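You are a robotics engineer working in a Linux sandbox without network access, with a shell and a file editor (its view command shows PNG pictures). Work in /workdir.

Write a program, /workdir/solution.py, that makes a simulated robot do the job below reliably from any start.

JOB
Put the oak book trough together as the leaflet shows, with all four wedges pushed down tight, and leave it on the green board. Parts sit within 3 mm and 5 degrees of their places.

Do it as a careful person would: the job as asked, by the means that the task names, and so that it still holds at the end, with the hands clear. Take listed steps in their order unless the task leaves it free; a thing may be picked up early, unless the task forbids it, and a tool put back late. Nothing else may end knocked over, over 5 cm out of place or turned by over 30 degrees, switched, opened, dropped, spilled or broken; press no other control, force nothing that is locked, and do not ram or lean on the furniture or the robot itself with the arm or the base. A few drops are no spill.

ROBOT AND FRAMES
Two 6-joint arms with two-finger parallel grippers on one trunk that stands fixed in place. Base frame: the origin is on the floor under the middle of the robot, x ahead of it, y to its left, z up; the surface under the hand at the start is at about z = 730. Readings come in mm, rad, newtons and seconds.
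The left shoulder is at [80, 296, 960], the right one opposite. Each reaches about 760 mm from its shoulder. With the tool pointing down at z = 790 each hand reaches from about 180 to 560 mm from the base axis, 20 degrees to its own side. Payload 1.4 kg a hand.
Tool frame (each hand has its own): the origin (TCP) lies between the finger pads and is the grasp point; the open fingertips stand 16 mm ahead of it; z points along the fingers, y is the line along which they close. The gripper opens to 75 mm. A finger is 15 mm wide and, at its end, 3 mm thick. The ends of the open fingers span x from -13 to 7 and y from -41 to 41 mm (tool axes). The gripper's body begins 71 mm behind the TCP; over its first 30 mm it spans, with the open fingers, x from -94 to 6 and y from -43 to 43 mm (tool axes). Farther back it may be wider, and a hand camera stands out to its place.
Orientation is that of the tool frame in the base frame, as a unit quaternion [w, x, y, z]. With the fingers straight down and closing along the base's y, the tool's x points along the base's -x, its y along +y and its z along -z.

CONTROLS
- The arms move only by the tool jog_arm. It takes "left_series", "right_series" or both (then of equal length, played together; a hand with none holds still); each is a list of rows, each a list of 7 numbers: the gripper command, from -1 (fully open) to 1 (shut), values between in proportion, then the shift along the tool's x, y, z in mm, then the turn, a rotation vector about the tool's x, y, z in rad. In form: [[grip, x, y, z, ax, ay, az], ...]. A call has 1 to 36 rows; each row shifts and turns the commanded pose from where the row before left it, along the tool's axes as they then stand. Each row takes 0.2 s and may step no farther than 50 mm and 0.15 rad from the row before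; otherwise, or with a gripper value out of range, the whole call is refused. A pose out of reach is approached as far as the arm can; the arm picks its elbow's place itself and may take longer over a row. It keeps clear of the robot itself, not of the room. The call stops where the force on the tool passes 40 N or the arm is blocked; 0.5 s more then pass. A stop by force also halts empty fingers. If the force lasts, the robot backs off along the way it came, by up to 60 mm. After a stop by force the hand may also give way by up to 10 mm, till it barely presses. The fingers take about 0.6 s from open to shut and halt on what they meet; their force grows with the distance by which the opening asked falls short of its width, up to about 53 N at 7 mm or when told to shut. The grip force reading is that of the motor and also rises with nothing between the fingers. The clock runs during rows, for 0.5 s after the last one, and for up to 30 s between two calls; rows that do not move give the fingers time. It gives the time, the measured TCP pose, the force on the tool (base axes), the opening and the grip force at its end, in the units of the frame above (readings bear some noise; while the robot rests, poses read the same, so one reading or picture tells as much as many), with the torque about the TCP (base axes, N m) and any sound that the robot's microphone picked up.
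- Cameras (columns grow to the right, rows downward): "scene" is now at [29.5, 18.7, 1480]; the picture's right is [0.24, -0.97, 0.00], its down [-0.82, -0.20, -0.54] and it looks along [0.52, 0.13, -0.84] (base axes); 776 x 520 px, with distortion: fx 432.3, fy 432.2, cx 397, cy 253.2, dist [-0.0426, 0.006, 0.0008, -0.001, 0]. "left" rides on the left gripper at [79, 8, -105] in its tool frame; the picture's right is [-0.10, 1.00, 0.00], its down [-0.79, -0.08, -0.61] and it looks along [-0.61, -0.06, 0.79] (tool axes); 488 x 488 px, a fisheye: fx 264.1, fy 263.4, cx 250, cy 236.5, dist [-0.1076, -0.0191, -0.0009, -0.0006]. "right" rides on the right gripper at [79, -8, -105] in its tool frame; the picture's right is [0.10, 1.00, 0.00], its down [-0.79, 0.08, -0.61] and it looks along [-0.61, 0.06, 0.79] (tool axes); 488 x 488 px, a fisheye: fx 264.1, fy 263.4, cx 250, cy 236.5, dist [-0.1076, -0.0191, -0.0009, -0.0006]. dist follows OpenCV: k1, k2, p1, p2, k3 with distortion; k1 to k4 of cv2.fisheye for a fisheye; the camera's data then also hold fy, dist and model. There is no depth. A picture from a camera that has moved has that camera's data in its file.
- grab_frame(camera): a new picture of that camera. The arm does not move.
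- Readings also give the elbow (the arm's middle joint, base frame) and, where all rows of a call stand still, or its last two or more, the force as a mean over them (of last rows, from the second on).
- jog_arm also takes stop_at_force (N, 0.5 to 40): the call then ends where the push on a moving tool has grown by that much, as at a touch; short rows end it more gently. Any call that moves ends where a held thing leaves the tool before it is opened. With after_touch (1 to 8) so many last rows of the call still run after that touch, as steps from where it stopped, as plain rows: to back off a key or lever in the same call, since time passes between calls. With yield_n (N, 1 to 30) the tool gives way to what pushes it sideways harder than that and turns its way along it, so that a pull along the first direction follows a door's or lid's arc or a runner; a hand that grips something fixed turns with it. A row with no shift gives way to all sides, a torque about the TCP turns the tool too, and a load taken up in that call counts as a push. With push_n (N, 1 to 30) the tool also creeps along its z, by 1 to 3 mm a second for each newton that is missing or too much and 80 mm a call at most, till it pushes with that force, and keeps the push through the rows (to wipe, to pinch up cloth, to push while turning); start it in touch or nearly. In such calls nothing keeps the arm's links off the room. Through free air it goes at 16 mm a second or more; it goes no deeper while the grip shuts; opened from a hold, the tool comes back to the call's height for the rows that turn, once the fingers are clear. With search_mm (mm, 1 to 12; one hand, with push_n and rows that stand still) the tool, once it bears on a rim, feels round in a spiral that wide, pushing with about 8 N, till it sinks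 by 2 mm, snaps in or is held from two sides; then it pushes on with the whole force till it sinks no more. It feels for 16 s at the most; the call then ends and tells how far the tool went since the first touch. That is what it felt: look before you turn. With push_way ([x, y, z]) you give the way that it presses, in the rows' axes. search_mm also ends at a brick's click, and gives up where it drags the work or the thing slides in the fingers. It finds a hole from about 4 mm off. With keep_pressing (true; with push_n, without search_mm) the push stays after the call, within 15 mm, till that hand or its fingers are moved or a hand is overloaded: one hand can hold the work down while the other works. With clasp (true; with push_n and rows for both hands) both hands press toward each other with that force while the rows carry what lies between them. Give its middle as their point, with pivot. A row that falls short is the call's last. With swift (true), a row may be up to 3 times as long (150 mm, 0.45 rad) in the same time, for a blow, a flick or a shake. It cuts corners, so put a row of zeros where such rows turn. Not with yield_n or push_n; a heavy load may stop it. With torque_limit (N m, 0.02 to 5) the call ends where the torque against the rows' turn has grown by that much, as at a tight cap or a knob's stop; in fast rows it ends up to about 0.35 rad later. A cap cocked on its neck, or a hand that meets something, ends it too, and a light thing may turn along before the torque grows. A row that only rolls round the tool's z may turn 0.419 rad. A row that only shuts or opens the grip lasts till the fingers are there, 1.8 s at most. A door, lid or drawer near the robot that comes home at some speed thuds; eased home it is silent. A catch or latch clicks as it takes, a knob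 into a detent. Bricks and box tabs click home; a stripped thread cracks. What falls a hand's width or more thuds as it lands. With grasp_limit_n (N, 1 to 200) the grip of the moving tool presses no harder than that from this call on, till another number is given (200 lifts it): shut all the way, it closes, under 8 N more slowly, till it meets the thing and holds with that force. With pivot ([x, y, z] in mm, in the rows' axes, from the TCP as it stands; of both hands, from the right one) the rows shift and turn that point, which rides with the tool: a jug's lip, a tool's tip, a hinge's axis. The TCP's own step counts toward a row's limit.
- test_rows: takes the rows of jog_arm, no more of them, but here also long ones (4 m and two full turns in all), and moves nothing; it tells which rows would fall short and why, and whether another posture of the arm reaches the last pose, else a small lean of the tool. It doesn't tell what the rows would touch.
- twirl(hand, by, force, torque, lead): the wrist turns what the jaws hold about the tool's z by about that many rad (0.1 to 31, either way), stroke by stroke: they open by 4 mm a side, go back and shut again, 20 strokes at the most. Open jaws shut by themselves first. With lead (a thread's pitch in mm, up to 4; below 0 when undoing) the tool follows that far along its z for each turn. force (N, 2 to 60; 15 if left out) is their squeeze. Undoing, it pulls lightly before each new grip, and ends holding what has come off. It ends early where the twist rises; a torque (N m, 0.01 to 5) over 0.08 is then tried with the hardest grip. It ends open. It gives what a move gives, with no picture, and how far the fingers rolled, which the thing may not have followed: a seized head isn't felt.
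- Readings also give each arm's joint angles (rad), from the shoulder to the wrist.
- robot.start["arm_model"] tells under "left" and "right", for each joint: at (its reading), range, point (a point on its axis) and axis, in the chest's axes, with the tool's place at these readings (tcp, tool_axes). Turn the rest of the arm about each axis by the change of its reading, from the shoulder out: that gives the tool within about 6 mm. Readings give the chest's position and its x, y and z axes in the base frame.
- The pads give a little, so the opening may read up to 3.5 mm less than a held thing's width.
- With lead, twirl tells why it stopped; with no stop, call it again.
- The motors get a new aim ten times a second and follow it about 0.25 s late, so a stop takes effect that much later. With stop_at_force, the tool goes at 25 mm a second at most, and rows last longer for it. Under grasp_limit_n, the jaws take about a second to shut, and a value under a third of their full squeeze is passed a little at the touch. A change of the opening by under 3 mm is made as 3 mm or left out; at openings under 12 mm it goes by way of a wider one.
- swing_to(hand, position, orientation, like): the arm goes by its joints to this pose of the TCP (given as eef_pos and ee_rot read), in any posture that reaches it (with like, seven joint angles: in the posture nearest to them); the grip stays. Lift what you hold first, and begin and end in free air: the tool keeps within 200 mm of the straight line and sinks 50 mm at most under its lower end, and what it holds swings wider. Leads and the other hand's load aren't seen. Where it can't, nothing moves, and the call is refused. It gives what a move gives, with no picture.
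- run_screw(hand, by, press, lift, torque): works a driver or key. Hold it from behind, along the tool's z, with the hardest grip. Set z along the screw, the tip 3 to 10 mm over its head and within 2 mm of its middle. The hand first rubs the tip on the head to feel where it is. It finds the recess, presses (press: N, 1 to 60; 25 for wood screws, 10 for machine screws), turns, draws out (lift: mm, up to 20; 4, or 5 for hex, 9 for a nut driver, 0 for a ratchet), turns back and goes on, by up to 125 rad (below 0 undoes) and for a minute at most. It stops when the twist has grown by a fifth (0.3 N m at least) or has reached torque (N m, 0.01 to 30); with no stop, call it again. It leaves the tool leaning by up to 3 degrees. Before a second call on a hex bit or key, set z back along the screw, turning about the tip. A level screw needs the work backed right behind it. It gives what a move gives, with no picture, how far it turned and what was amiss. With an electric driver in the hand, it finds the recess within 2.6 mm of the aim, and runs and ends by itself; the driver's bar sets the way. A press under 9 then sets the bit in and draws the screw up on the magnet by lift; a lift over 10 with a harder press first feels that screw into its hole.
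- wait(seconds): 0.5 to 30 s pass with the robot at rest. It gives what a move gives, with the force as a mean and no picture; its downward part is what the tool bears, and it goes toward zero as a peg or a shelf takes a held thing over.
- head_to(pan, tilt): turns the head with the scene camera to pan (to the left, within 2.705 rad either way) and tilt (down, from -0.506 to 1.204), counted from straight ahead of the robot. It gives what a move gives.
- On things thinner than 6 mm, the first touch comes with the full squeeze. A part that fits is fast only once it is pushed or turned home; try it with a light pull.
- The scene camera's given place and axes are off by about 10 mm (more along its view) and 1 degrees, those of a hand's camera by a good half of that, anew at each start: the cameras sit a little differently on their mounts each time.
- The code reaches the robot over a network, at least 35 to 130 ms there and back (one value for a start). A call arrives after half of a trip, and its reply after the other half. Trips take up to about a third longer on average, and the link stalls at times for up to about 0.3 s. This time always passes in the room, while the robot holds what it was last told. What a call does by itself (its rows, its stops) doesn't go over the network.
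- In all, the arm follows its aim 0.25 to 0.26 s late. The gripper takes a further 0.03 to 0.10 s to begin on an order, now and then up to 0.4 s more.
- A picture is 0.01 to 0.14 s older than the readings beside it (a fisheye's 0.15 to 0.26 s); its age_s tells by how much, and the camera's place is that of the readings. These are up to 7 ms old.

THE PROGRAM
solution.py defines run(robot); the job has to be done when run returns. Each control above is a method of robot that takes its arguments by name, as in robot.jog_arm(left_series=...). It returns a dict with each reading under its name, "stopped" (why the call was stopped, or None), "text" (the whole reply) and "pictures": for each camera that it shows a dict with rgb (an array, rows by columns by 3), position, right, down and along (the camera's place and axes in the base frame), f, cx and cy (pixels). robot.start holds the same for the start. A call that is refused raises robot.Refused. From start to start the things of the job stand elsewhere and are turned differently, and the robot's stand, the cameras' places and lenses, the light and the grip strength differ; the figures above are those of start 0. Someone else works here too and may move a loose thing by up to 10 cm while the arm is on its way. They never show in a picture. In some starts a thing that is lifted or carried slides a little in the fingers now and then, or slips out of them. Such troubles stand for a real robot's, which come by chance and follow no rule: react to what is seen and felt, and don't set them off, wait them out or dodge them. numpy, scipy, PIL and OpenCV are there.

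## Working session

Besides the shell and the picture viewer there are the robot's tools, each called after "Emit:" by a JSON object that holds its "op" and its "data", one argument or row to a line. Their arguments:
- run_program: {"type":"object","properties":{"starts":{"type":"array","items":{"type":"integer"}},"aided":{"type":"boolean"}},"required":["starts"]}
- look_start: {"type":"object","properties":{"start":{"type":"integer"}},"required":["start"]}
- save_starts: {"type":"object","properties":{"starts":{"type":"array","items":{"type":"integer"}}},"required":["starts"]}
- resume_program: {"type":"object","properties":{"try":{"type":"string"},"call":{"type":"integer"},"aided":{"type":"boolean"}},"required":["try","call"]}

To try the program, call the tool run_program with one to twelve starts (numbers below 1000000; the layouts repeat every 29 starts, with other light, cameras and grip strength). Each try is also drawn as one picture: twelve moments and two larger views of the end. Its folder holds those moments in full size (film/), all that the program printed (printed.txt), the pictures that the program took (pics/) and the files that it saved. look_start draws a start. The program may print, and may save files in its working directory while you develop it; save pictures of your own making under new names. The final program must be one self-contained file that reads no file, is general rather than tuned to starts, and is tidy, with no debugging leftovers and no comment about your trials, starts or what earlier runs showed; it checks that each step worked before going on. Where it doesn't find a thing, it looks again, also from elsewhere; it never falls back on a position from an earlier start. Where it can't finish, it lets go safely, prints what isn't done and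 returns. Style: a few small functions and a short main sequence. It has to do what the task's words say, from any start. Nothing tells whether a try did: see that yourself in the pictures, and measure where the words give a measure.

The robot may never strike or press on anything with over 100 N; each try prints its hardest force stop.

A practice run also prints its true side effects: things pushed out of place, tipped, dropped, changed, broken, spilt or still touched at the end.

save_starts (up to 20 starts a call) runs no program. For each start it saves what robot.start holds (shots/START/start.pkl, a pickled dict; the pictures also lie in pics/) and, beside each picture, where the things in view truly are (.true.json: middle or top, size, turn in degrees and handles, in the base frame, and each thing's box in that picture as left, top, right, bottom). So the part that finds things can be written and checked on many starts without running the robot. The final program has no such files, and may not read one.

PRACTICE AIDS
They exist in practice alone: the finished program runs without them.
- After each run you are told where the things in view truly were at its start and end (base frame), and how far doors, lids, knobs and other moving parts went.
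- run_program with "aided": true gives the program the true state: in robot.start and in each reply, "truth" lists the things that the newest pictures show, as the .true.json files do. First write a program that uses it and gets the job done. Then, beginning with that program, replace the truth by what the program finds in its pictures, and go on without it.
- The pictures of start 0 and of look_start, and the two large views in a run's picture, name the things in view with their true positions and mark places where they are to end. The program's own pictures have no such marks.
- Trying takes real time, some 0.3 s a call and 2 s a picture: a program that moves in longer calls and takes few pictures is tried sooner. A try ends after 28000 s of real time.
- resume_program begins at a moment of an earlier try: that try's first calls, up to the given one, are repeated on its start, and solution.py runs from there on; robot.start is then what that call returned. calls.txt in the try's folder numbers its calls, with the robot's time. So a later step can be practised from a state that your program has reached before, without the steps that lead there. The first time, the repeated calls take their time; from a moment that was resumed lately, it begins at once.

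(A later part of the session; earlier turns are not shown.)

```bash
cd /workdir && cat src/i_join.py src/j_wedge.py
```

```text
# ---------------------------------------------------------------- tenons into mortises

# How far off a nose may be as it is led in, and at first (mm, degrees).
TENON_AIM = np.array([0.9, 1.1, 0.9, 1.8, 1.2, 1.8])
WEDGE_AIM = np.array([0.6, 1.2, 0.8, 2.2, 1.8, 1.8])
ROUGH_AIM = np.array([3, 3, 3, 1.3, 1.3, 1.3])
# Where a tenon is aimed in one attempt after the other: across the board's length and square to that (mm).
ASIDES = np.array([(0, 0), (0, 0), (-1.4, 0), (0, 1.6), (1.4, 0), (0, -1.6)])


def feed(bench, hands, target, nose, aside, slide=None):
    """Leads the nose of the first hand's load into its hole while the second holds against it. Gives whether it is in.

    `target(depth)` is the load's pose that many mm in. A miss along `slide` has to be taken out by force."""
    hand, part = hands[0], hands[0].load
    axis, within, eyes = (-Z, WEDGE_AIM, hands) if part in bench.wedges else (Y, TENON_AIM, (*hands, bench.head))
    off, strain = pose(aside[0] * X + aside[1] * np.cross(X, axis)), 0
    waiting = within + np.r_[2 * np.abs(axis), 0, 0, 0]

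    def aim(depth, within, tries):
        hand.settle(carry_to(hand, target(depth) @ off), within, apply(part.T, nose), part.T[:3, :3], tries)

    def miss_at(depth, off):
        bench.look(*eyes)
        check_hold(hand)
        miss = misfit(part, target(depth) @ off, nose)
        if norm(miss[:3]) > 45:
            raise Trouble(f"the hole for the {part.name} is not where it was")
        return miss
    for k in range(6):
        miss = miss_at(-3, off)
        if (np.abs(miss) < waiting).all():
            break
        if norm(miss[:3]) > 12:
            hand.glide(carry_to(hand, target(-8)), 4)
        if slide is None:
            aim(-3, ROUGH_AIM, 3)
        elif k:
            strain -= 0.25 * np.clip(miss[:3] @ slide, -3, 3)
            brace(hands, apply(part.T, nose), strain * part.T[:3, :3] @ slide)
            glide({h: h.T for h in hands}, 12)
        aim(-3, 0.8 * waiting, 6)
    lead = hand.lead.copy()  # what is learnt in contact does not hold in free air
    aim(3.5, within, 5)
    hand.lead = lead
    for newtons in (2, 3.5, 5):
        push(hands, apply(part.T, nose), newtons * part.T[:3, :3] @ axis, 2.2 if part in bench.wedges else 1.5)
        miss = miss_at(0, np.eye(4))[:3]
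        depth, beside = miss @ axis, np.abs(miss - axis * (miss @ axis))
        if not 0 < depth < 3.5 or (beside > 2.5 * within[:3]).any():
            break
    let_up(hands)
    if depth > 3.5 and norm(beside) < 9:
        return True
    aim(-6, ROUGH_AIM, 3)
    return False


def tipped(T, degrees):
    """An end at pose T, tipped about the outer edge of its feet."""
    return T @ shift(y=END_HALF) @ spin(X, degrees) @ shift(y=-END_HALF)


def bring_together(bench, part):
    """Takes the part (right hand) and the left end (left hand) to where they can be joined and wedged."""
    (left, right), end = bench.hands, bench.ends[0]
    work = [p for p in bench.parts if p in end.family()]

    def held(T):
        return tipped(T, -4) if part.name == "end" else resting(bench, end, T)

    def approach(T):
        way = [(0, ENTRY + y) for y in (18, -54, 40, 0, -18, -36)]
        way += [(50, ENTRY + 40), (100, ENTRY + 40)] * (part.name == "rail")
        return [carry_to(right, held(T) @ seat_of(part.name) @ shift(-x, -y)) for x, y in way]

    def ratings(T):
        yield 1 if on_board(bench, apply(T @ seat_of(part.name), part.shape.corners)) else -1
        if part.name == "end":
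            for hand, kind in itertools.product(bench.hands, MORTISE):
                poses = wedge_poses(T @ seat_of(kind), kind, hand.sign)[hand is left:]
                yield from ease(bench, hand, poses, WEDGE_OPENING, work + [part])
        else:
            poses = wedge_poses(T @ spin(X, 6) @ seat_of(part.name), part.name, 1)
            yield from (max(r, 0.6) for r in ease(bench, left, poses, WEDGE_OPENING, work + [part]))
        yield from ease(bench, right, approach(T), skip=work)
        yield from ease(bench, left, [carry_to(left, held(T))], skip=[part])
    site, rating = choose(spots(bench, end, (0, -10, 10, -20)), ratings)
    if rating < 0:
        raise Trouble(f"there is no room to put the {part.name} on")
    make_way(bench, right, carry_to(left, held(site)), approach(site)[2])
    stand(bench, left, held(site))
    travel(bench, right, approach(flat(end.T))[0])


def start_bar(bench, bar):
    """Starts a bar's tenon in the left end. At the touch, the shoulder joint's play lets it stray to the back."""
    def target(depth):
        return bench.ends[0].T @ seat_of(bar.name) @ shift(y=depth - ENTRY)
    if not any(feed(bench, bench.hands[::-1], target, (0, TIP, 0), aside - (0.7, 0)) for aside in ASIDES):
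        raise Trouble(f"the {bar.name} does not enter")


def level(bench):
    """The left hand tips the left end till the bars' free tips stand a little higher than in the finished trough."""
    left, end = bench.left, bench.ends[0]
    for _ in range(5):
        bench.look(*bench.hands, bench.head)
        low = min(apply(bar.T, (0, -TIP, 0))[2] - BOARD_Z - MORTISE[bar.name][1] for bar in bench.bars)
        if 6 < low < 17:
            return
        tilt = np.degrees(end.T[2, 1] + (low - 11) / 283)
        left.settle(carry_to(left, tipped(flat(end.T), tilt)), (2.5, 2.5, 2.5, 0.5, 0.5, 0.5), end.at, tries=4)


def stray(bar, end):
    """How far beyond its play a tenon that has entered seems to lie off its mortise's middle: an error of seeing."""
    off = apply(inv(end.T) @ bar.T, (0, sunk(bar, end, -1) / 2 - TIP, 0))[[0, 2]] - MORTISE[bar.name]
    return (off - off.clip(-0.6, 0.6)).clip(-1.5, 1.5)


def start_end(bench, end):
    """Starts the right end on both tenons: held aslant, it takes up the one that hangs lower first."""
    host, asides = bench.ends[0], {bar: itertools.cycle(ASIDES @ [(1.1, -1.1), (1, 1)]) for bar in bench.bars}

    def slanted(depth):
        lead = -10 if len(out) == 2 else np.clip(8 - depth, 0, 13)
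        mouth = pose(apply(bar.T, (0, depth - TIP, 0)), host.T[:3, :3])
        return mouth @ pose(turn=np.cross(way, Y) * lead / (way @ way)) @ shift(-x, -END_HALF, -z)
    for _ in range(9):
        out = [bar for bar in bench.bars if sunk(bar, end, -1) < 3]
        if not out:
            return
        if len(out) == 2:
            level(bench)
        bar = min(out, key=lambda b: misfit(b, host.T @ seat_of(b.name), (0, -TIP, 0))[2])
        other, (x, z) = bench.bars[bar is bench.shelf], MORTISE[bar.name]
        way = seat_of(other.name)[:3, 3] - seat_of(bar.name)[:3, 3]
        aside, slide = next(asides[bar]), None
        if other not in out:
            aside, slide = aside - stray(other, end), way / norm(way)
        feed(bench, bench.hands[::-1], slanted, (x, END_HALF, z), aside, slide)
    raise Trouble("the right end does not take up both tenons")


def shortfall(bench, part):
    """How far a bar or the right end is from its shoulders."""
    if part in bench.bars:
        return ENTRY - sunk(part, bench.ends[0], 1)
    return ENTRY - min(sunk(bar, part, -1) for bar in bench.bars)


def press_home(bench, part):
    """Both hands slide the part up to its shoulders, pressing against each other as hard as it takes."""
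    (left, right), end = bench.hands, bench.ends[0]
    site, tilt = flat(end.T), np.degrees(end.T[2, 1])
    x, z = MORTISE.get(part.name, (12, 72))
    newtons, short, right.standing = 1.5, shortfall(bench, part), False
    for _ in range(14):
        wanted = max(short - 12, -3)
        T = tipped(site, tilt * max(wanted, 0) / ENTRY) if part.name == "end" else resting(bench, end, site)
        brace((right, left), apply(end.T, (x, -END_HALF, z)), newtons * T[:3, 1])
        glide({left: carry_to(left, T), right: carry_to(right, T @ seat_of(part.name) @ shift(y=-wanted))}, 4)
        bench.look(left, right)
        check_hold(right)
        before, short = short, shortfall(bench, part)
        if short < 0.8 or (short < 3 and before - short < 0.4 and newtons > 4.5):
            break
        newtons = np.clip(newtons + np.clip((short - wanted) / 4, -1, 2), 1, 12)
    right.standing = part.name == "end"
    let_up(bench.hands)
    bench.look(left, right)


def join(bench, part):
    """Puts the shelf, the rail or the right end onto what the left hand holds by the left end."""
    (left, right), end = bench.hands, bench.ends[0]
    fetch(bench, right, part)
    if part not in bench.joints and right.standing:
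        lift(bench, right, 8 if part.name == "end" else 25)
    fetch(bench, left, end)
    if part not in bench.joints:
        bring_together(bench, part)
        try:
            (start_bar if part in bench.bars else start_end)(bench, part)
        except Trouble:
            let_up(bench.hands)
            right.glide(carry_to(right, part.T @ shift(y=-30)), 5)
            raise
        bench.joints[part] = bench.seats(part)[0]
    press_home(bench, part)
    release(bench, right)
    if part.name == "end":
        bench.tight.clear()
        release(bench, left)


# ---------------------------------------------------------------- wedges

# How a wedge is aimed in one attempt after the other: to the back, away from the end (mm), and more lean (degrees).
WEDGE_ASIDES = [(-0.5, 0, 0), (-1.4, 0, 2), (-0.5, -1.5, 6), (0.7, 0, 2), (-0.5, 1.6, 4), (-1.8, -1.5, 6)]


def wedge_poses(T, kind, side):
    """The tool poses that it takes to wedge a bar that lies at pose T."""
    tight = T @ slot_of(kind, side) @ HEAD_GRASP[side]
    return [T @ slot_of(kind, side, -30) @ shift(y=25 * side) @ HEAD_GRASP[side], tight, tight @ shift(z=-65)]


def move_block(bench, T):
    fetch(bench, bench.right, bench.block)
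    put_down(bench, bench.right, T)


def draw_wedge(bench):
    """The right hand draws the nearest wedge from the block; it first turns the block its way where it has to."""
    right, block = bench.right, bench.block
    wedges = sorted((w for w in bench.wedges if bench.host(w) is block), key=lambda w: w.at[0])
    holds = [LOW_GRASP if side > 0 else HEAD_GRASP[side] for side in (1, -1)
             for bar in bench.bars if not bench.wedge_in(bar, side)]

    def ratings(T):
        for wedge, grasp in zip(wedges, holds):
            P = T @ inv(block.T) @ wedge.T @ grasp
            yield from ease(bench, right, [P, P @ shift(z=-65), shift(z=40) @ P], WEDGE_OPENING, block.family())
    if min(ratings(block.T)) < 0.5:
        fetch(bench, right, block)
        place, _ = choose(spots(bench, block, (-8, -16, -24, -35, 0)), lambda T: itertools.chain(
            ratings(T), ease(bench, right, [carry_to(right, T) @ shift(z=-back) for back in (0, 33)], 68)))
        move_block(bench, place)
    take(bench, right, wedges[0], holds[0])
    del bench.joints[wedges[0]]
    lift(bench, right, 40)


def lay_by(bench, bar):
    """The left hand lays the work down where it can get at the bar's left slot."""
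    left, end = bench.left, bench.ends[0]

    def ratings(T):
        poses = wedge_poses(T @ inv(end.T) @ bar.T, bar.name, 1)
        return ease(bench, left, poses, WEDGE_OPENING, end.lineage()[-1].family())
    if left.load is end or min(ratings(end.T)) < 0.2:
        fetch(bench, left, end)
        place, _ = choose(spots(bench, end, (0, 10, 20)), lambda T: itertools.chain(
            (1.5 * r for r in ratings(resting(bench, end, T))),
            ease(bench, left, [carry_to(left, resting(bench, end, T))])))
        put_down(bench, left, place)


def hand_over(bench, giver, taker):
    """The taker gets the wedge by its head, from whichever side the giver leaves free."""
    wedge, grasp = giver.load, HEAD_GRASP[taker.sign]
    holds = [spin(Z, turn) @ inv(wedge.T) @ giver.T for turn in (0, 180)]
    turns = [spin(Z, yaw) @ spin(axis, lean) for lean in (0, 35, -35, 70, -70)
             for axis in (X, Y)[not lean:] for yaw in (0, 20, -20, 50, -50, 90, -90)]
    places = [(bench.board.T @ shift(x, y, z) @ turn, hold) for turn in turns for z in (70, 110, 160)
              for hold in holds if hold[:3, 2] @ grasp[:3, 2] < 0.4
              for x in (-40, 0, -80, 40, -130) for y in (-100, -60, -140, -20, -180, 20, 60, -220)]

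    def ratings(option):
        T, hold = option
        yield from ease(bench, giver, [T @ hold, T @ hold @ shift(z=-45)])
        yield from ease(bench, taker, [T @ grasp, T @ grasp @ shift(z=-65)], WEDGE_OPENING, [wedge])
    best, rating = choose(places, ratings)
    if rating < 0:
        raise Trouble("the wedge cannot be handed over as it is held", wedge)
    place, hold = best
    wedge.place(giver.T @ inv(hold))
    make_way(bench, taker, place @ hold)
    travel(bench, giver, place @ hold)
    bench.look(giver)
    check_hold(giver)
    take(bench, taker, wedge, grasp)
    taker.standing = False
    release(bench, giver)


def pick_up(bench, hand, wedge):
    """The hand takes a loose wedge by its head if that stands upright within reach; else the other hand fetches it."""
    head = HEAD_GRASP[hand.sign]
    grasp, rating = best_grasp(bench, hand, wedge, wedge.T, [head, spin(Z, 180) @ head])
    if wedge.T[2, 2] > 0.7 and rating > 0.2:
        wedge.place(wedge.T @ grasp @ inv(head))
        take(bench, hand, wedge, head)
    else:
        hand = hand.other
        fetch(bench, hand, wedge)
    lift(bench, hand, 40)


def supply_wedge(bench, hand, bar):
    """Gets a wedge into the hand, held by its head: one that is already loose, else one from the block."""
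    if hand.load in bench.wedges and off_by(hand, hand.load.T @ HEAD_GRASP[hand.sign]) > 15:
        set_aside(bench, hand)
    loose = [w for w in bench.wedges if w not in bench.joints]
    if not loose:
        draw_wedge(bench)
    if hand is bench.left and hand.load not in bench.wedges:
        lay_by(bench, bar)
    if not any(h.load in bench.wedges for h in bench.hands):
        pick_up(bench, hand, loose[0])
    if hand.load not in bench.wedges:
        hand_over(bench, hand.other, hand)


def in_slot(bench, bar, side, depth):
    """The pose of a wedge that is so far down the bar's slot on that side."""
    return bar.T @ slot_of(bar.name, side, depth, ENTRY - sunk(bar, bench.ends[side < 0], side))


def start_wedge(bench, hand, bar):
    """Starts the wedge that the hand holds into the bar's slot on its side."""
    side = hand.sign

    def target(depth, lean=0):
        return in_slot(bench, bar, side, depth) @ spin(X, -lean * side)
    make_way(bench, hand.other, carry_to(hand, target(-20)))
    travel(bench, hand, carry_to(hand, target(-30) @ shift(y=25 * side)))
    hand.firm = False
    bench.look(hand)
    check_hold(hand)
    hand.firm = True  # against the dark slot the wedge shows badly, so this last free view of it has to do
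    hand.glide(carry_to(hand, target(-10) @ shift(y=4 * side)), 6)
    if not any(feed(bench, [hand], functools.partial(target, lean=lean), (0, 0, 0), (back, out * side))
               for back, out, lean in WEDGE_ASIDES):
        hand.glide(carry_to(hand, target(-25)), 5)
        raise Trouble("the wedge does not enter")
    bench.joints[hand.load] = bar, slot_of(bar.name, side)


def drive(bench, hand, bar, forces):
    """Leads the held wedge down the outer side of its slot and pushes ever harder. Gives whether it comes to bear.

    The push goes a little toward the trough, so as not to tip that. A wedge that a bar is to hang on gets more."""
    wedge, side, hand.firm = hand.load, hand.sign, True
    for k, newtons in enumerate(forces):
        axes = flat(bar.T)[:3, :3]
        if bench.height(wedge) > 8:
            if k:
                hand.glide(shift(z=4) @ hand.T)
            brace([hand], wedge.at, axes @ (0, 0.8 * side, -1.5))
            depths = TIGHT[bar.name] - np.arange(0, bench.height(wedge), 3)[::-1]
            hand.follow([hand.joints(carry_to(hand, in_slot(bench, bar, side, depth)))[0] for depth in depths])
            let_up([hand])
        push([hand], apply(wedge.T, (0, 0, 58)), newtons * axes @ (0, -0.14 * side, -1))
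        bench.look(hand)
        check_hold(hand)
        if bench.height(wedge) < 0.6 and (bench.ends[1] in bench.joints or newtons > 10):
            break
    return bench.height(wedge) < 1.2


def fasten(bench, hand, bar):
    """Wedges the bar tight on the hand's side. A wedge that sticks in its slot is let go, to be taken afresh."""
    wedge, forces = bench.wedge_in(bar, hand.sign), (4, 8, 13, 18)
    way = wedge_poses(bar.T, bar.name, hand.sign)[1:]
    if wedge is None:
        supply_wedge(bench, hand, bar)
        start_wedge(bench, hand, bar)
        forces = forces[:-1]
    elif bench.height(wedge) < 1.2 and min(ease(bench, hand, way, WEDGE_OPENING, bench.parts)) < 0.1:
        return bench.tight.append(wedge)  # out of reach by now, but seen to be down
    else:
        if hand.load:
            set_aside(bench, hand)
        take(bench, hand, wedge, HEAD_GRASP[hand.sign])
    if drive(bench, hand, bar, forces):
        bench.tight.append(hand.load)
    release(bench, hand)
```

Emit:
{"op": "run_program", "data": {
  "starts": [270,271,272,273,274,275,276,277,278,279,280,281],
  "aided": false
}}

```text
start 270: the program ran to its end; ended at 817 s after 672 calls; force stops 0; side effects: none; picture: runs/049_start270/film.png
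truly, at the start (base frame, mm): green board top [424.0, 135.0, 740.0], turned -89.0 degrees; trough shelf middle [459.0, 135.0, 749.0], turned -89.0 degrees; trough rail middle [319.0, 132.0, 762.0], turned -89.0 degrees; trough end middle [449.0, 380.0, 808.0], turned -89.0 degrees; dark wedge middle [372.0, -202.0, 777.0], turned -89.0 degrees; dark wedge middle [411.0, -201.0, 777.0], turned -89.0 degrees; trough end middle [459.0, -110.0, 808.0], turned -89.0 degrees; dark wedge middle [451.0, -200.0, 777.0], turned -89.0 degrees; dark wedge middle [491.0, -199.0, 777.0], turned -89.0 degrees; wedge block middle [431.0, -200.0, 755.0], turned -89.0 degrees; book trough parts board middle [424.0, 135.0, 735.0], turned -89.0 degrees
truly, at the end (base frame, mm): trough shelf middle [403.0, 55.0, 779.0], turned -89.0 degrees; trough rail middle [469.0, 56.0, 845.0], turned -89.0 degrees; trough end middle [421.0, 174.0, 808.0], turned -89.0 degrees; dark wedge middle [400.0, 189.0, 776.0], turned -89.0 degrees; dark wedge middle [465.0, 191.0, 842.0], turned -89.0 degrees; trough end middle [426.0, -64.0, 808.0], turned -89.0 degrees; dark wedge middle [405.0, -80.0, 776.0], turned -89.0 degrees; dark wedge middle [471.0, -78.0, 841.0], turned -89.0 degrees; turned knob middle [575.0, -562.0, 923.0], turned -90.0 degrees; split spindle middle [564.0, -485.0, 812.0], turned -90.0 degrees; wedge block middle [434.0, -206.0, 755.0], turned -97.0 degrees; spindle middle [575.0, -609.0, 826.0], turned -90.0 degrees; split spindle middle [616.0, -485.0, 812.0], turned 10.0 degrees; top rail middle [575.0, -680.0, 896.0], turned -90.0 degrees; spindle block middle [590.0, -485.0, 741.0], turned -90.0 degrees; spindle middle [575.0, -656.0, 826.0], turned -90.0 degrees
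The trough is together and wedged.

start 271: the program ran to its end; ended at 962 s after 749 calls; force stops 0; side effects: none; picture: runs/049_start271/film.png
truly, at the start (base frame, mm): green board top [437.0, 39.0, 740.0], turned -89.0 degrees; trough shelf middle [472.0, 39.0, 749.0], turned -89.0 degrees; trough rail middle [332.0, 38.0, 762.0], turned -89.0 degrees; trough end middle [464.0, 284.0, 808.0], turned -89.0 degrees; dark wedge middle [381.0, -297.0, 777.0], turned -89.0 degrees; dark wedge middle [421.0, -296.0, 777.0], turned -89.0 degrees; trough end middle [470.0, -206.0, 808.0], turned -89.0 degrees; dark wedge middle [461.0, -296.0, 777.0], turned -89.0 degrees; dark wedge middle [501.0, -295.0, 777.0], turned -89.0 degrees; book trough parts board middle [437.0, 39.0, 735.0], turned -89.0 degrees; wedge block middle [441.0, -296.0, 755.0], turned -89.0 degrees
truly, at the end (base frame, mm): green board top [437.0, 39.0, 740.0], turned -89.0 degrees; trough shelf middle [369.0, 93.0, 779.0], turned -83.0 degrees; trough rail middle [434.0, 101.0, 845.0], turned -83.0 degrees; trough end middle [375.0, 213.0, 808.0], turned -83.0 degrees; dark wedge middle [352.0, 226.0, 776.0], turned -83.0 degrees; dark wedge middle [417.0, 234.0, 841.0], turned -83.0 degrees; trough end middle [405.0, -23.0, 808.0], turned -83.0 degrees; dark wedge middle [386.0, -41.0, 776.0], turned -83.0 degrees; dark wedge middle [451.0, -32.0, 842.0], turned -83.0 degrees; wedge block middle [441.0, -296.0, 755.0], turned -89.0 degrees; split spindle middle [564.0, -585.0, 812.0], turned -90.0 degrees; turned knob middle [575.0, -662.0, 923.0], turned -90.0 degrees; split spindle middle [616.0, -585.0, 812.0], turned 10.0 degrees; spindle block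 middle [590.0, -585.0, 741.0], turned -90.0 degrees; spindle middle [575.0, -710.0, 826.0], turned -90.0 degrees
While putting the shelf on: the end has slid in the left hand
The trough is together and wedged.

start 272: the program ran to its end; ended at 2427 s after 2028 calls; force stops 0; side effects: none; picture: runs/049_start272/film.png
truly, at the start (base frame, mm): green board top [530.0, 100.0, 740.0], turned -90.0 degrees; trough shelf middle [565.0, 100.0, 749.0], turned -90.0 degrees; trough rail middle [425.0, 100.0, 762.0], turned -90.0 degrees; trough end middle [560.0, 345.0, 808.0], turned -90.0 degrees; dark wedge middle [470.0, -235.0, 777.0], turned -90.0 degrees; dark wedge middle [510.0, -235.0, 777.0], turned -90.0 degrees; trough end middle [560.0, -145.0, 808.0], turned -90.0 degrees; dark wedge middle [550.0, -235.0, 777.0], turned -90.0 degrees; dark wedge middle [590.0, -235.0, 777.0], turned -90.0 degrees; book trough parts board middle [530.0, 100.0, 735.0], turned -90.0 degrees; wedge block middle [530.0, -235.0, 755.0], turned -90.0 degrees; turned knob middle [675.0, -562.0, 923.0], turned -90.0 degrees; split spindle middle [664.0, -485.0, 812.0], turned -90.0 degrees
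truly, at the end (base frame, mm): trough shelf middle [514.0, 45.0, 767.0], turned -81.0 degrees; trough rail middle [581.0, 44.0, 823.0], turned -81.0 degrees; trough end middle [516.0, 161.0, 809.0], turned -81.0 degrees; dark wedge middle [492.0, 176.0, 785.0], turned 99.0 degrees; dark wedge middle [577.0, 277.0, 772.0], turned -39.0 degrees; trough end middle [560.0, -145.0, 808.0], turned -90.0 degrees; dark wedge middle [497.0, -244.0, 777.0], turned -98.0 degrees; dark wedge middle [537.0, -249.0, 777.0], turned -98.0 degrees; wedge block middle [477.0, -241.0, 755.0], turned -98.0 degrees; turned knob middle [675.0, -562.0, 923.0], turned -90.0 degrees; split spindle middle [664.0, -485.0, 812.0], turned -90.0 degrees
While wedging the shelf on the left: the wedge has slid in the right hand
While putting the rail on: the arm was stopped: out of reach
While putting the rail on: the arm was stopped: out of reach
While putting the rail on: the arm was stopped: out of reach
While putting the rail on: the arm was stopped: out of reach
While putting the rail on: the arm was stopped: out of reach
While putting the rail on: the arm was stopped: out of reach
While putting the rail on: the arm was stopped: out of reach
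While wedging the rail on the left: the wedge does not enter
While wedging the rail on the left: the wedge does not enter
While wedging the rail on the left: the wedge does not enter
Stopped: putting the rail on fails again and again
Not done: putting the rail on; wedging the rail on the left; putting the end on; wedging the shelf on the right; wedging the rail on the right; putting the wedge block back

start 273: the program ran to its end; ended at 972 s after 736 calls; force stops 0; side effects: none; picture: runs/049_start273/film.png
truly, at the start (base frame, mm): green board top [442.0, -38.0, 740.0], turned -91.0 degrees; trough shelf middle [477.0, -38.0, 749.0], turned -91.0 degrees; trough rail middle [337.0, -36.0, 762.0], turned -91.0 degrees; trough end middle [476.0, 207.0, 808.0], turned -91.0 degrees; dark wedge middle [377.0, -372.0, 777.0], turned -91.0 degrees; dark wedge middle [417.0, -373.0, 777.0], turned -91.0 degrees; trough end middle [468.0, -283.0, 808.0], turned -91.0 degrees; dark wedge middle [457.0, -373.0, 777.0], turned -91.0 degrees; dark wedge middle [497.0, -374.0, 777.0], turned -91.0 degrees; book trough parts board middle [442.0, -38.0, 735.0], turned -91.0 degrees; turned knob middle [575.0, -662.0, 923.0], turned -90.0 degrees; wedge block middle [437.0, -373.0, 755.0], turned -91.0 degrees; split spindle middle [564.0, -585.0, 812.0], turned -90.0 degrees; spindle middle [575.0, -710.0, 826.0], turned -90.0 degrees; top rail middle [575.0, -780.0, 896.0], turned -90.0 degrees; split spindle middle [616.0, -585.0, 812.0], turned 10.0 degrees
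truly, at the end (base frame, mm): trough shelf middle [388.0, 43.0, 779.0], turned -92.0 degrees; trough rail middle [454.0, 41.0, 845.0], turned -92.0 degrees; trough end middle [413.0, 162.0, 808.0], turned -92.0 degrees; dark wedge middle [392.0, 178.0, 775.0], turned -92.0 degrees; dark wedge middle [458.0, 176.0, 842.0], turned -92.0 degrees; trough end middle [406.0, -76.0, 808.0], turned -92.0 degrees; dark wedge middle [384.0, -91.0, 776.0], turned -92.0 degrees; dark wedge middle [450.0, -93.0, 842.0], turned -92.0 degrees; wedge block middle [439.0, -375.0, 755.0], turned -91.0 degrees; split spindle middle [564.0, -585.0, 812.0], turned -90.0 degrees; turned knob middle [575.0, -662.0, 923.0], turned -90.0 degrees; split spindle middle [616.0, -585.0, 812.0], turned 10.0 degrees; spindle block middle [590.0, -585.0, 741.0], turned -90.0 degrees; spindle middle [575.0, -710.0, 826.0], turned -90.0 degrees
While putting the rail on: the end has slid in the left hand
The trough is together and wedged.

start 274: the program ran to its end; ended at 803 s after 643 calls; force stops 0; side effects: none; picture: runs/049_start274/film.png
truly, at the start (base frame, mm): green board top [433.0, 46.0, 740.0], turned -90.0 degrees; trough shelf middle [468.0, 46.0, 749.0], turned -90.0 degrees; trough rail middle [328.0, 45.0, 762.0], turned -90.0 degrees; trough end middle [462.0, 291.0, 808.0], turned -90.0 degrees; dark wedge middle [376.0, -290.0, 777.0], turned -90.0 degrees; dark wedge middle [416.0, -290.0, 777.0], turned -90.0 degrees; trough end middle [465.0, -199.0, 808.0], turned -90.0 degrees; dark wedge middle [456.0, -289.0, 777.0], turned -90.0 degrees; dark wedge middle [496.0, -289.0, 777.0], turned -90.0 degrees; turned knob middle [575.0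, -562.0, 923.0], turned -90.0 degrees; wedge block middle [436.0, -289.0, 755.0], turned -90.0 degrees; split spindle middle [564.0, -485.0, 812.0], turned -90.0 degrees; spindle middle [575.0, -610.0, 826.0], turned -90.0 degrees; top rail middle [575.0, -680.0, 896.0], turned -90.0 degrees; spindle middle [575.0, -657.0, 826.0], turned -90.0 degrees; split spindle middle [616.0, -485.0, 812.0], turned 10.0 degrees
truly, at the end (base frame, mm): green board top [433.0, 46.0, 740.0], turned -90.0 degrees; trough shelf middle [349.0, 29.0, 779.0], turned -91.0 degrees; trough rail middle [415.0, 28.0, 845.0], turned -91.0 degrees; trough end middle [372.0, 147.0, 808.0], turned -91.0 degrees; dark wedge middle [352.0, 163.0, 776.0], turned -91.0 degrees; dark wedge middle [417.0, 162.0, 842.0], turned -91.0 degrees; trough end middle [368.0, -91.0, 808.0], turned -91.0 degrees; dark wedge middle [346.0, -106.0, 776.0], turned -91.0 degrees; dark wedge middle [412.0, -107.0, 842.0], turned -91.0 degrees; turned knob middle [575.0, -562.0, 923.0], turned -90.0 degrees; wedge block middle [434.0, -289.0, 755.0], turned -90.0 degrees; split spindle middle [564.0, -485.0, 812.0], turned -90.0 degrees; spindle middle [575.0, -610.0, 826.0], turned -90.0 degrees; split spindle middle [616.0, -485.0, 812.0], turned 10.0 degrees; top rail middle [575.0, -680.0, 896.0], turned -90.0 degrees; spindle middle [575.0, -657.0, 826.0], turned -90.0 degrees
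The trough is together and wedged.

start 275: the program ran to its end; ended at 802 s after 631 calls; force stops 0; side effects: none; picture: runs/049_start275/film.png
truly, at the start (base frame, mm): green board top [436.0, 107.0, 740.0], turned -89.0 degrees; trough shelf middle [471.0, 107.0, 749.0], turned -89.0 degrees; trough rail middle [331.0, 104.0, 762.0], turned -89.0 degrees; trough end middle [460.0, 352.0, 808.0], turned -89.0 degrees; dark wedge middle [385.0, -230.0, 777.0], turned -89.0 degrees; dark wedge middle [424.0, -229.0, 777.0], turned -89.0 degrees; trough end middle [472.0, -138.0, 808.0], turned -89.0 degrees; dark wedge middle [464.0, -228.0, 777.0], turned -89.0 degrees; dark wedge middle [504.0, -227.0, 777.0], turned -89.0 degrees; wedge block middle [444.0, -228.0, 755.0], turned -89.0 degrees; book trough parts board middle [436.0, 107.0, 735.0], turned -89.0 degrees
truly, at the end (base frame, mm): green board top [436.0, 107.0, 740.0], turned -89.0 degrees; trough shelf middle [356.0, 47.0, 779.0], turned -89.0 degrees; trough rail middle [422.0, 48.0, 845.0], turned -89.0 degrees; trough end middle [374.0, 166.0, 808.0], turned -89.0 degrees; dark wedge middle [353.0, 181.0, 776.0], turned -89.0 degrees; dark wedge middle [419.0, 183.0, 842.0], turned -89.0 degrees; trough end middle [379.0, -72.0, 808.0], turned -89.0 degrees; dark wedge middle [358.0, -88.0, 776.0], turned -89.0 degrees; dark wedge middle [424.0, -86.0, 842.0], turned -89.0 degrees; turned knob middle [575.0, -612.0, 923.0], turned -90.0 degrees; split spindle middle [564.0, -535.0, 812.0], turned -90.0 degrees; wedge block middle [446.0, -232.0, 755.0], turned -96.0 degrees; split spindle middle [616.0, -535.0, 812.0], turned 10.0 degrees; spindle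 middle [575.0, -659.0, 826.0], turned -90.0 degrees; spindle block middle [590.0, -535.0, 741.0], turned -90.0 degrees; top rail middle [575.0, -730.0, 896.0], turned -90.0 degrees
The trough is together and wedged.

start 276: the program ran to its end; ended at 829 s after 693 calls; force stops 0; side effects: none; picture: runs/049_start276/film.png
truly, at the start (base frame, mm): green board top [382.0, 92.0, 740.0], turned -89.0 degrees; trough shelf middle [417.0, 93.0, 749.0], turned -89.0 degrees; trough rail middle [277.0, 90.0, 762.0], turned -89.0 degrees; trough end middle [406.0, 338.0, 808.0], turned -89.0 degrees; dark wedge middle [329.0, -244.0, 777.0], turned -89.0 degrees; dark wedge middle [369.0, -243.0, 777.0], turned -89.0 degrees; trough end middle [417.0, -152.0, 808.0], turned -89.0 degrees; dark wedge middle [409.0, -242.0, 777.0], turned -89.0 degrees; dark wedge middle [449.0, -241.0, 777.0], turned -89.0 degrees; wedge block middle [389.0, -243.0, 755.0], turned -89.0 degrees; book trough parts board middle [382.0, 92.0, 735.0], turned -89.0 degrees; split spindle middle [514.0, -485.0, 812.0], turned -90.0 degrees; split spindle middle [566.0, -485.0, 812.0], turned 10.0 degrees; spindle block middle [540.0, -485.0, 741.0], turned -90.0 degrees; turned knob middle [525.0, -562.0, 923.0], turned -90.0 degrees
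truly, at the end (base frame, mm): trough shelf middle [340.0, 55.0, 779.0], turned -90.0 degrees; trough rail middle [406.0, 55.0, 845.0], turned -90.0 degrees; trough end middle [362.0, 174.0, 808.0], turned -90.0 degrees; dark wedge middle [341.0, 190.0, 776.0], turned -90.0 degrees; dark wedge middle [407.0, 189.0, 842.0], turned -90.0 degrees; trough end middle [361.0, -64.0, 808.0], turned -90.0 degrees; dark wedge middle [340.0, -79.0, 776.0], turned -90.0 degrees; dark wedge middle [405.0, -80.0, 842.0], turned -90.0 degrees; turned knob middle [525.0, -562.0, 923.0], turned -90.0 degrees; split spindle middle [514.0, -485.0, 812.0], turned -90.0 degrees; wedge block middle [387.0, -248.0, 755.0], turned -96.0 degrees; spindle middle [525.0, -610.0, 826.0], turned -90.0 degrees; split spindle middle [566.0, -485.0, 812.0], turned 10.0 degrees; top rail middle [525.0, -680.0, 896.0], turned -90.0 degrees; spindle middle [525.0, -657.0, 826.0], turned -90.0 degrees; spindle block middle [540.0, -485.0, 741.0], turned -90.0 degrees
While putting the end on: the end has slid in the right hand
The trough is together and wedged.

start 277: the program ran to its end; ended at 845 s after 717 calls; force stops 0; side effects: none; picture: runs/049_start277/film.png
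truly, at the start (base frame, mm): green board top [483.0, 5.0, 740.0], turned -89.0 degrees; trough shelf middle [518.0, 6.0, 749.0], turned -89.0 degrees; trough rail middle [378.0, 2.0, 762.0], turned -89.0 degrees; trough end middle [508.0, 250.0, 808.0], turned -89.0 degrees; dark wedge middle [431.0, -331.0, 777.0], turned -89.0 degrees; dark wedge middle [471.0, -331.0, 777.0], turned -89.0 degrees; trough end middle [519.0, -240.0, 808.0], turned -89.0 degrees; dark wedge middle [511.0, -330.0, 777.0], turned -89.0 degrees; book trough parts board middle [483.0, 5.0, 735.0], turned -89.0 degrees; wedge block middle [491.0, -330.0, 755.0], turned -89.0 degrees
truly, at the end (base frame, mm): green board top [483.0, 5.0, 740.0], turned -89.0 degrees; trough shelf middle [355.0, 62.0, 779.0], turned -91.0 degrees; trough rail middle [421.0, 61.0, 845.0], turned -91.0 degrees; trough end middle [377.0, 181.0, 808.0], turned -91.0 degrees; dark wedge middle [356.0, 196.0, 776.0], turned -91.0 degrees; dark wedge middle [422.0, 196.0, 841.0], turned -91.0 degrees; trough end middle [375.0, -57.0, 808.0], turned -91.0 degrees; dark wedge middle [353.0, -73.0, 776.0], turned -91.0 degrees; dark wedge middle [419.0, -73.0, 842.0], turned -91.0 degrees; wedge block middle [490.0, -332.0, 755.0], turned -89.0 degrees; split spindle middle [614.0, -585.0, 812.0], turned -90.0 degrees; turned knob middle [625.0, -662.0, 923.0], turned -90.0 degrees; split spindle middle [666.0, -585.0, 812.0], turned 10.0 degrees
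The trough is together and wedged.

start 278: the program ran to its end; ended at 915 s after 702 calls; force stops 0; side effects: none; picture: runs/049_start278/film.png
truly, at the start (base frame, mm): green board top [527.0, 101.0, 740.0], turned -89.0 degrees; trough shelf middle [562.0, 102.0, 749.0], turned -89.0 degrees; trough rail middle [422.0, 100.0, 762.0], turned -89.0 degrees; trough end middle [554.0, 347.0, 808.0], turned -89.0 degrees; dark wedge middle [471.0, -234.0, 777.0], turned -89.0 degrees; dark wedge middle [511.0, -234.0, 777.0], turned -89.0 degrees; trough end middle [560.0, -143.0, 808.0], turned -89.0 degrees; dark wedge middle [551.0, -233.0, 777.0], turned -89.0 degrees; dark wedge middle [591.0, -233.0, 777.0], turned -89.0 degrees; wedge block middle [531.0, -234.0, 755.0], turned -89.0 degrees; turned knob middle [675.0, -612.0, 923.0], turned -90.0 degrees; split spindle middle [664.0, -535.0, 812.0], turned -90.0 degrees
truly, at the end (base frame, mm): green board top [527.0, 101.0, 740.0], turned -89.0 degrees; trough shelf middle [408.0, 61.0, 779.0], turned -89.0 degrees; trough rail middle [473.0, 62.0, 845.0], turned -89.0 degrees; trough end middle [427.0, 180.0, 808.0], turned -89.0 degrees; dark wedge middle [406.0, 195.0, 776.0], turned -89.0 degrees; dark wedge middle [472.0, 196.0, 842.0], turned -89.0 degrees; trough end middle [430.0, -58.0, 808.0], turned -89.0 degrees; dark wedge middle [409.0, -74.0, 776.0], turned -89.0 degrees; dark wedge middle [475.0, -73.0, 842.0], turned -89.0 degrees; wedge block middle [526.0, -236.0, 755.0], turned -90.0 degrees; turned knob middle [675.0, -612.0, 923.0], turned -90.0 degrees; split spindle middle [664.0, -535.0, 812.0], turned -90.0 degrees
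The trough is together and wedged.

start 279: the program ran to its end; ended at 817 s after 689 calls; force stops 0; side effects: none; picture: runs/049_start279/film.png
truly, at the start (base frame, mm): green board top [475.0, 85.0, 740.0], turned -89.0 degrees; trough shelf middle [510.0, 85.0, 749.0], turned -89.0 degrees; trough rail middle [370.0, 83.0, 762.0], turned -89.0 degrees; trough end middle [500.0, 330.0, 808.0], turned -89.0 degrees; dark wedge middle [421.0, -252.0, 777.0], turned -89.0 degrees; dark wedge middle [461.0, -251.0, 777.0], turned -89.0 degrees; trough end middle [509.0, -160.0, 808.0], turned -89.0 degrees; dark wedge middle [501.0, -250.0, 777.0], turned -89.0 degrees; dark wedge middle [541.0, -249.0, 777.0], turned -89.0 degrees; book trough parts board middle [475.0, 85.0, 735.0], turned -89.0 degrees; turned knob middle [625.0, -612.0, 923.0], turned -90.0 degrees; wedge block middle [481.0, -250.0, 755.0], turned -89.0 degrees; split spindle middle [614.0, -535.0, 812.0], turned -90.0 degrees
truly, at the end (base frame, mm): green board top [475.0, 85.0, 740.0], turned -89.0 degrees; trough shelf middle [406.0, 51.0, 779.0], turned -91.0 degrees; trough rail middle [471.0, 50.0, 845.0], turned -91.0 degrees; trough end middle [428.0, 169.0, 808.0], turned -91.0 degrees; dark wedge middle [407.0, 185.0, 776.0], turned -91.0 degrees; dark wedge middle [473.0, 184.0, 842.0], turned -91.0 degrees; trough end middle [425.0, -69.0, 808.0], turned -91.0 degrees; dark wedge middle [404.0, -84.0, 776.0], turned -91.0 degrees; dark wedge middle [469.0, -85.0, 842.0], turned -91.0 degrees; wedge block middle [469.0, -255.0, 755.0], turned -97.0 degrees; turned knob middle [625.0, -612.0, 923.0], turned -90.0 degrees; split spindle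 middle [614.0, -535.0, 812.0], turned -90.0 degrees; split spindle middle [666.0, -535.0, 812.0], turned 10.0 degrees; spindle middle [625.0, -659.0, 826.0], turned -90.0 degrees; spindle block middle [640.0, -535.0, 741.0], turned -90.0 degrees
The trough is together and wedged.

start 280: the program ran to its end; ended at 909 s after 734 calls; force stops 0; side effects: none; picture: runs/049_start280/film.png
truly, at the start (base frame, mm): green board top [440.0, 127.0, 740.0], turned -89.0 degrees; trough shelf middle [475.0, 127.0, 749.0], turned -89.0 degrees; trough rail middle [335.0, 125.0, 762.0], turned -89.0 degrees; trough end middle [467.0, 372.0, 808.0], turned -89.0 degrees; dark wedge middle [383.0, -209.0, 777.0], turned -89.0 degrees; dark wedge middle [423.0, -209.0, 777.0], turned -89.0 degrees; trough end middle [472.0, -118.0, 808.0], turned -89.0 degrees; dark wedge middle [463.0, -208.0, 777.0], turned -89.0 degrees; dark wedge middle [503.0, -208.0, 777.0], turned -89.0 degrees; book trough parts board middle [440.0, 127.0, 735.0], turned -89.0 degrees; wedge block middle [443.0, -208.0, 755.0], turned -89.0 degrees; book trough leaflet middle [756.0, 76.0, 863.0], turned -92.0 degrees
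truly, at the end (base frame, mm): green board top [440.0, 127.0, 740.0], turned -89.0 degrees; trough shelf middle [380.0, 72.0, 779.0], turned -91.0 degrees; trough rail middle [446.0, 71.0, 845.0], turned -91.0 degrees; trough end middle [403.0, 190.0, 808.0], turned -91.0 degrees; dark wedge middle [382.0, 206.0, 776.0], turned -91.0 degrees; dark wedge middle [447.0, 205.0, 842.0], turned -91.0 degrees; trough end middle [400.0, -48.0, 808.0], turned -91.0 degrees; dark wedge middle [378.0, -63.0, 776.0], turned -91.0 degrees; dark wedge middle [444.0, -64.0, 841.0], turned -91.0 degrees; turned knob middle [575.0, -562.0, 923.0], turned -90.0 degrees; split spindle middle [564.0, -485.0, 812.0], turned -90.0 degrees; spindle middle [575.0, -610.0, 826.0], turned -90.0 degrees; wedge block middle [429.0, -191.0, 755.0], turned -89.0 degrees; split spindle middle [616.0, -485.0, 812.0], turned 10.0 degrees; top rail middle [575.0, -680.0, 896.0], turned -90.0 degrees; spindle middle [575.0, -657.0, 826.0], turned -90.0 degrees
The trough is together and wedged.

start 281: the program ran to its end; ended at 794 s after 621 calls; force stops 0; side effects: none; picture: runs/049_start281/film.png
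truly, at the start (base frame, mm): green board top [393.0, 1.0, 740.0], turned -90.0 degrees; trough shelf middle [428.0, 1.0, 749.0], turned -90.0 degrees; trough rail middle [288.0, 0.0, 762.0], turned -90.0 degrees; trough end middle [421.0, 246.0, 808.0], turned -90.0 degrees; dark wedge middle [336.0, -335.0, 777.0], turned -90.0 degrees; dark wedge middle [376.0, -334.0, 777.0], turned -90.0 degrees; trough end middle [425.0, -244.0, 808.0], turned -90.0 degrees; dark wedge middle [416.0, -334.0, 777.0], turned -90.0 degrees; dark wedge middle [456.0, -334.0, 777.0], turned -90.0 degrees; book trough parts board middle [393.0, 1.0, 735.0], turned -90.0 degrees; wedge block middle [396.0, -334.0, 755.0], turned -90.0 degrees; split spindle middle [514.0, -535.0, 812.0], turned -90.0 degrees; split spindle middle [566.0, -535.0, 812.0], turned 10.0 degrees; turned knob middle [525.0, -612.0, 923.0], turned -90.0 degrees; book trough leaflet middle [704.0, 68.0, 863.0], turned -99.0 degrees
truly, at the end (base frame, mm): trough shelf middle [352.0, 44.0, 779.0], turned -90.0 degrees; trough rail middle [418.0, 44.0, 845.0], turned -90.0 degrees; trough end middle [373.0, 163.0, 808.0], turned -90.0 degrees; dark wedge middle [352.0, 178.0, 776.0], turned -90.0 degrees; dark wedge middle [418.0, 178.0, 842.0], turned -90.0 degrees; trough end middle [373.0, -75.0, 808.0], turned -90.0 degrees; dark wedge middle [352.0, -91.0, 776.0], turned -90.0 degrees; dark wedge middle [417.0, -91.0, 841.0], turned -90.0 degrees; wedge block middle [387.0, -319.0, 755.0], turned -105.0 degrees; turned knob middle [525.0, -612.0, 923.0], turned -90.0 degrees; split spindle middle [514.0, -535.0, 812.0], turned -90.0 degrees; split spindle middle [566.0, -535.0, 812.0], turned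 10.0 degrees; spindle middle [525.0, -660.0, 826.0], turned -90.0 degrees; spindle block middle [540.0, -535.0, 741.0], turned -90.0 degrees; top rail middle [525.0, -730.0, 896.0], turned -90.0 degrees; spindle middle [525.0, -707.0, 826.0], turned -90.0 degrees
The trough is together and wedged.
```

```bash
cd /workdir && ls runs/049_start272 runs/049_start272/film && ls runs/049_start272/pics | wc -l && head -5 runs/049_start272/calls.txt && grep -n -i "reach" runs/049_start272/calls.txt | cut -c1-260 | head -30
```

```text
runs/049_start272:
calls.txt
film
film.png
pics
printed.txt
solution.py

runs/049_start272/film:
00_0s.png
01_89s.png
02_170s.png
03_320s.png
04_598s.png
05_770s.png
06_984s.png
07_1346s.png
08_1706s.png
09_1930s.png
10_2253s.png
11_2427s.png
668
1 1.5 s jog_arm
2 6.3 s jog_arm
3 7.5 s jog_arm
4 10.4 s jog_arm
5 10.6 s grab_frame
```

View /workdir/runs/049_start272/film.png

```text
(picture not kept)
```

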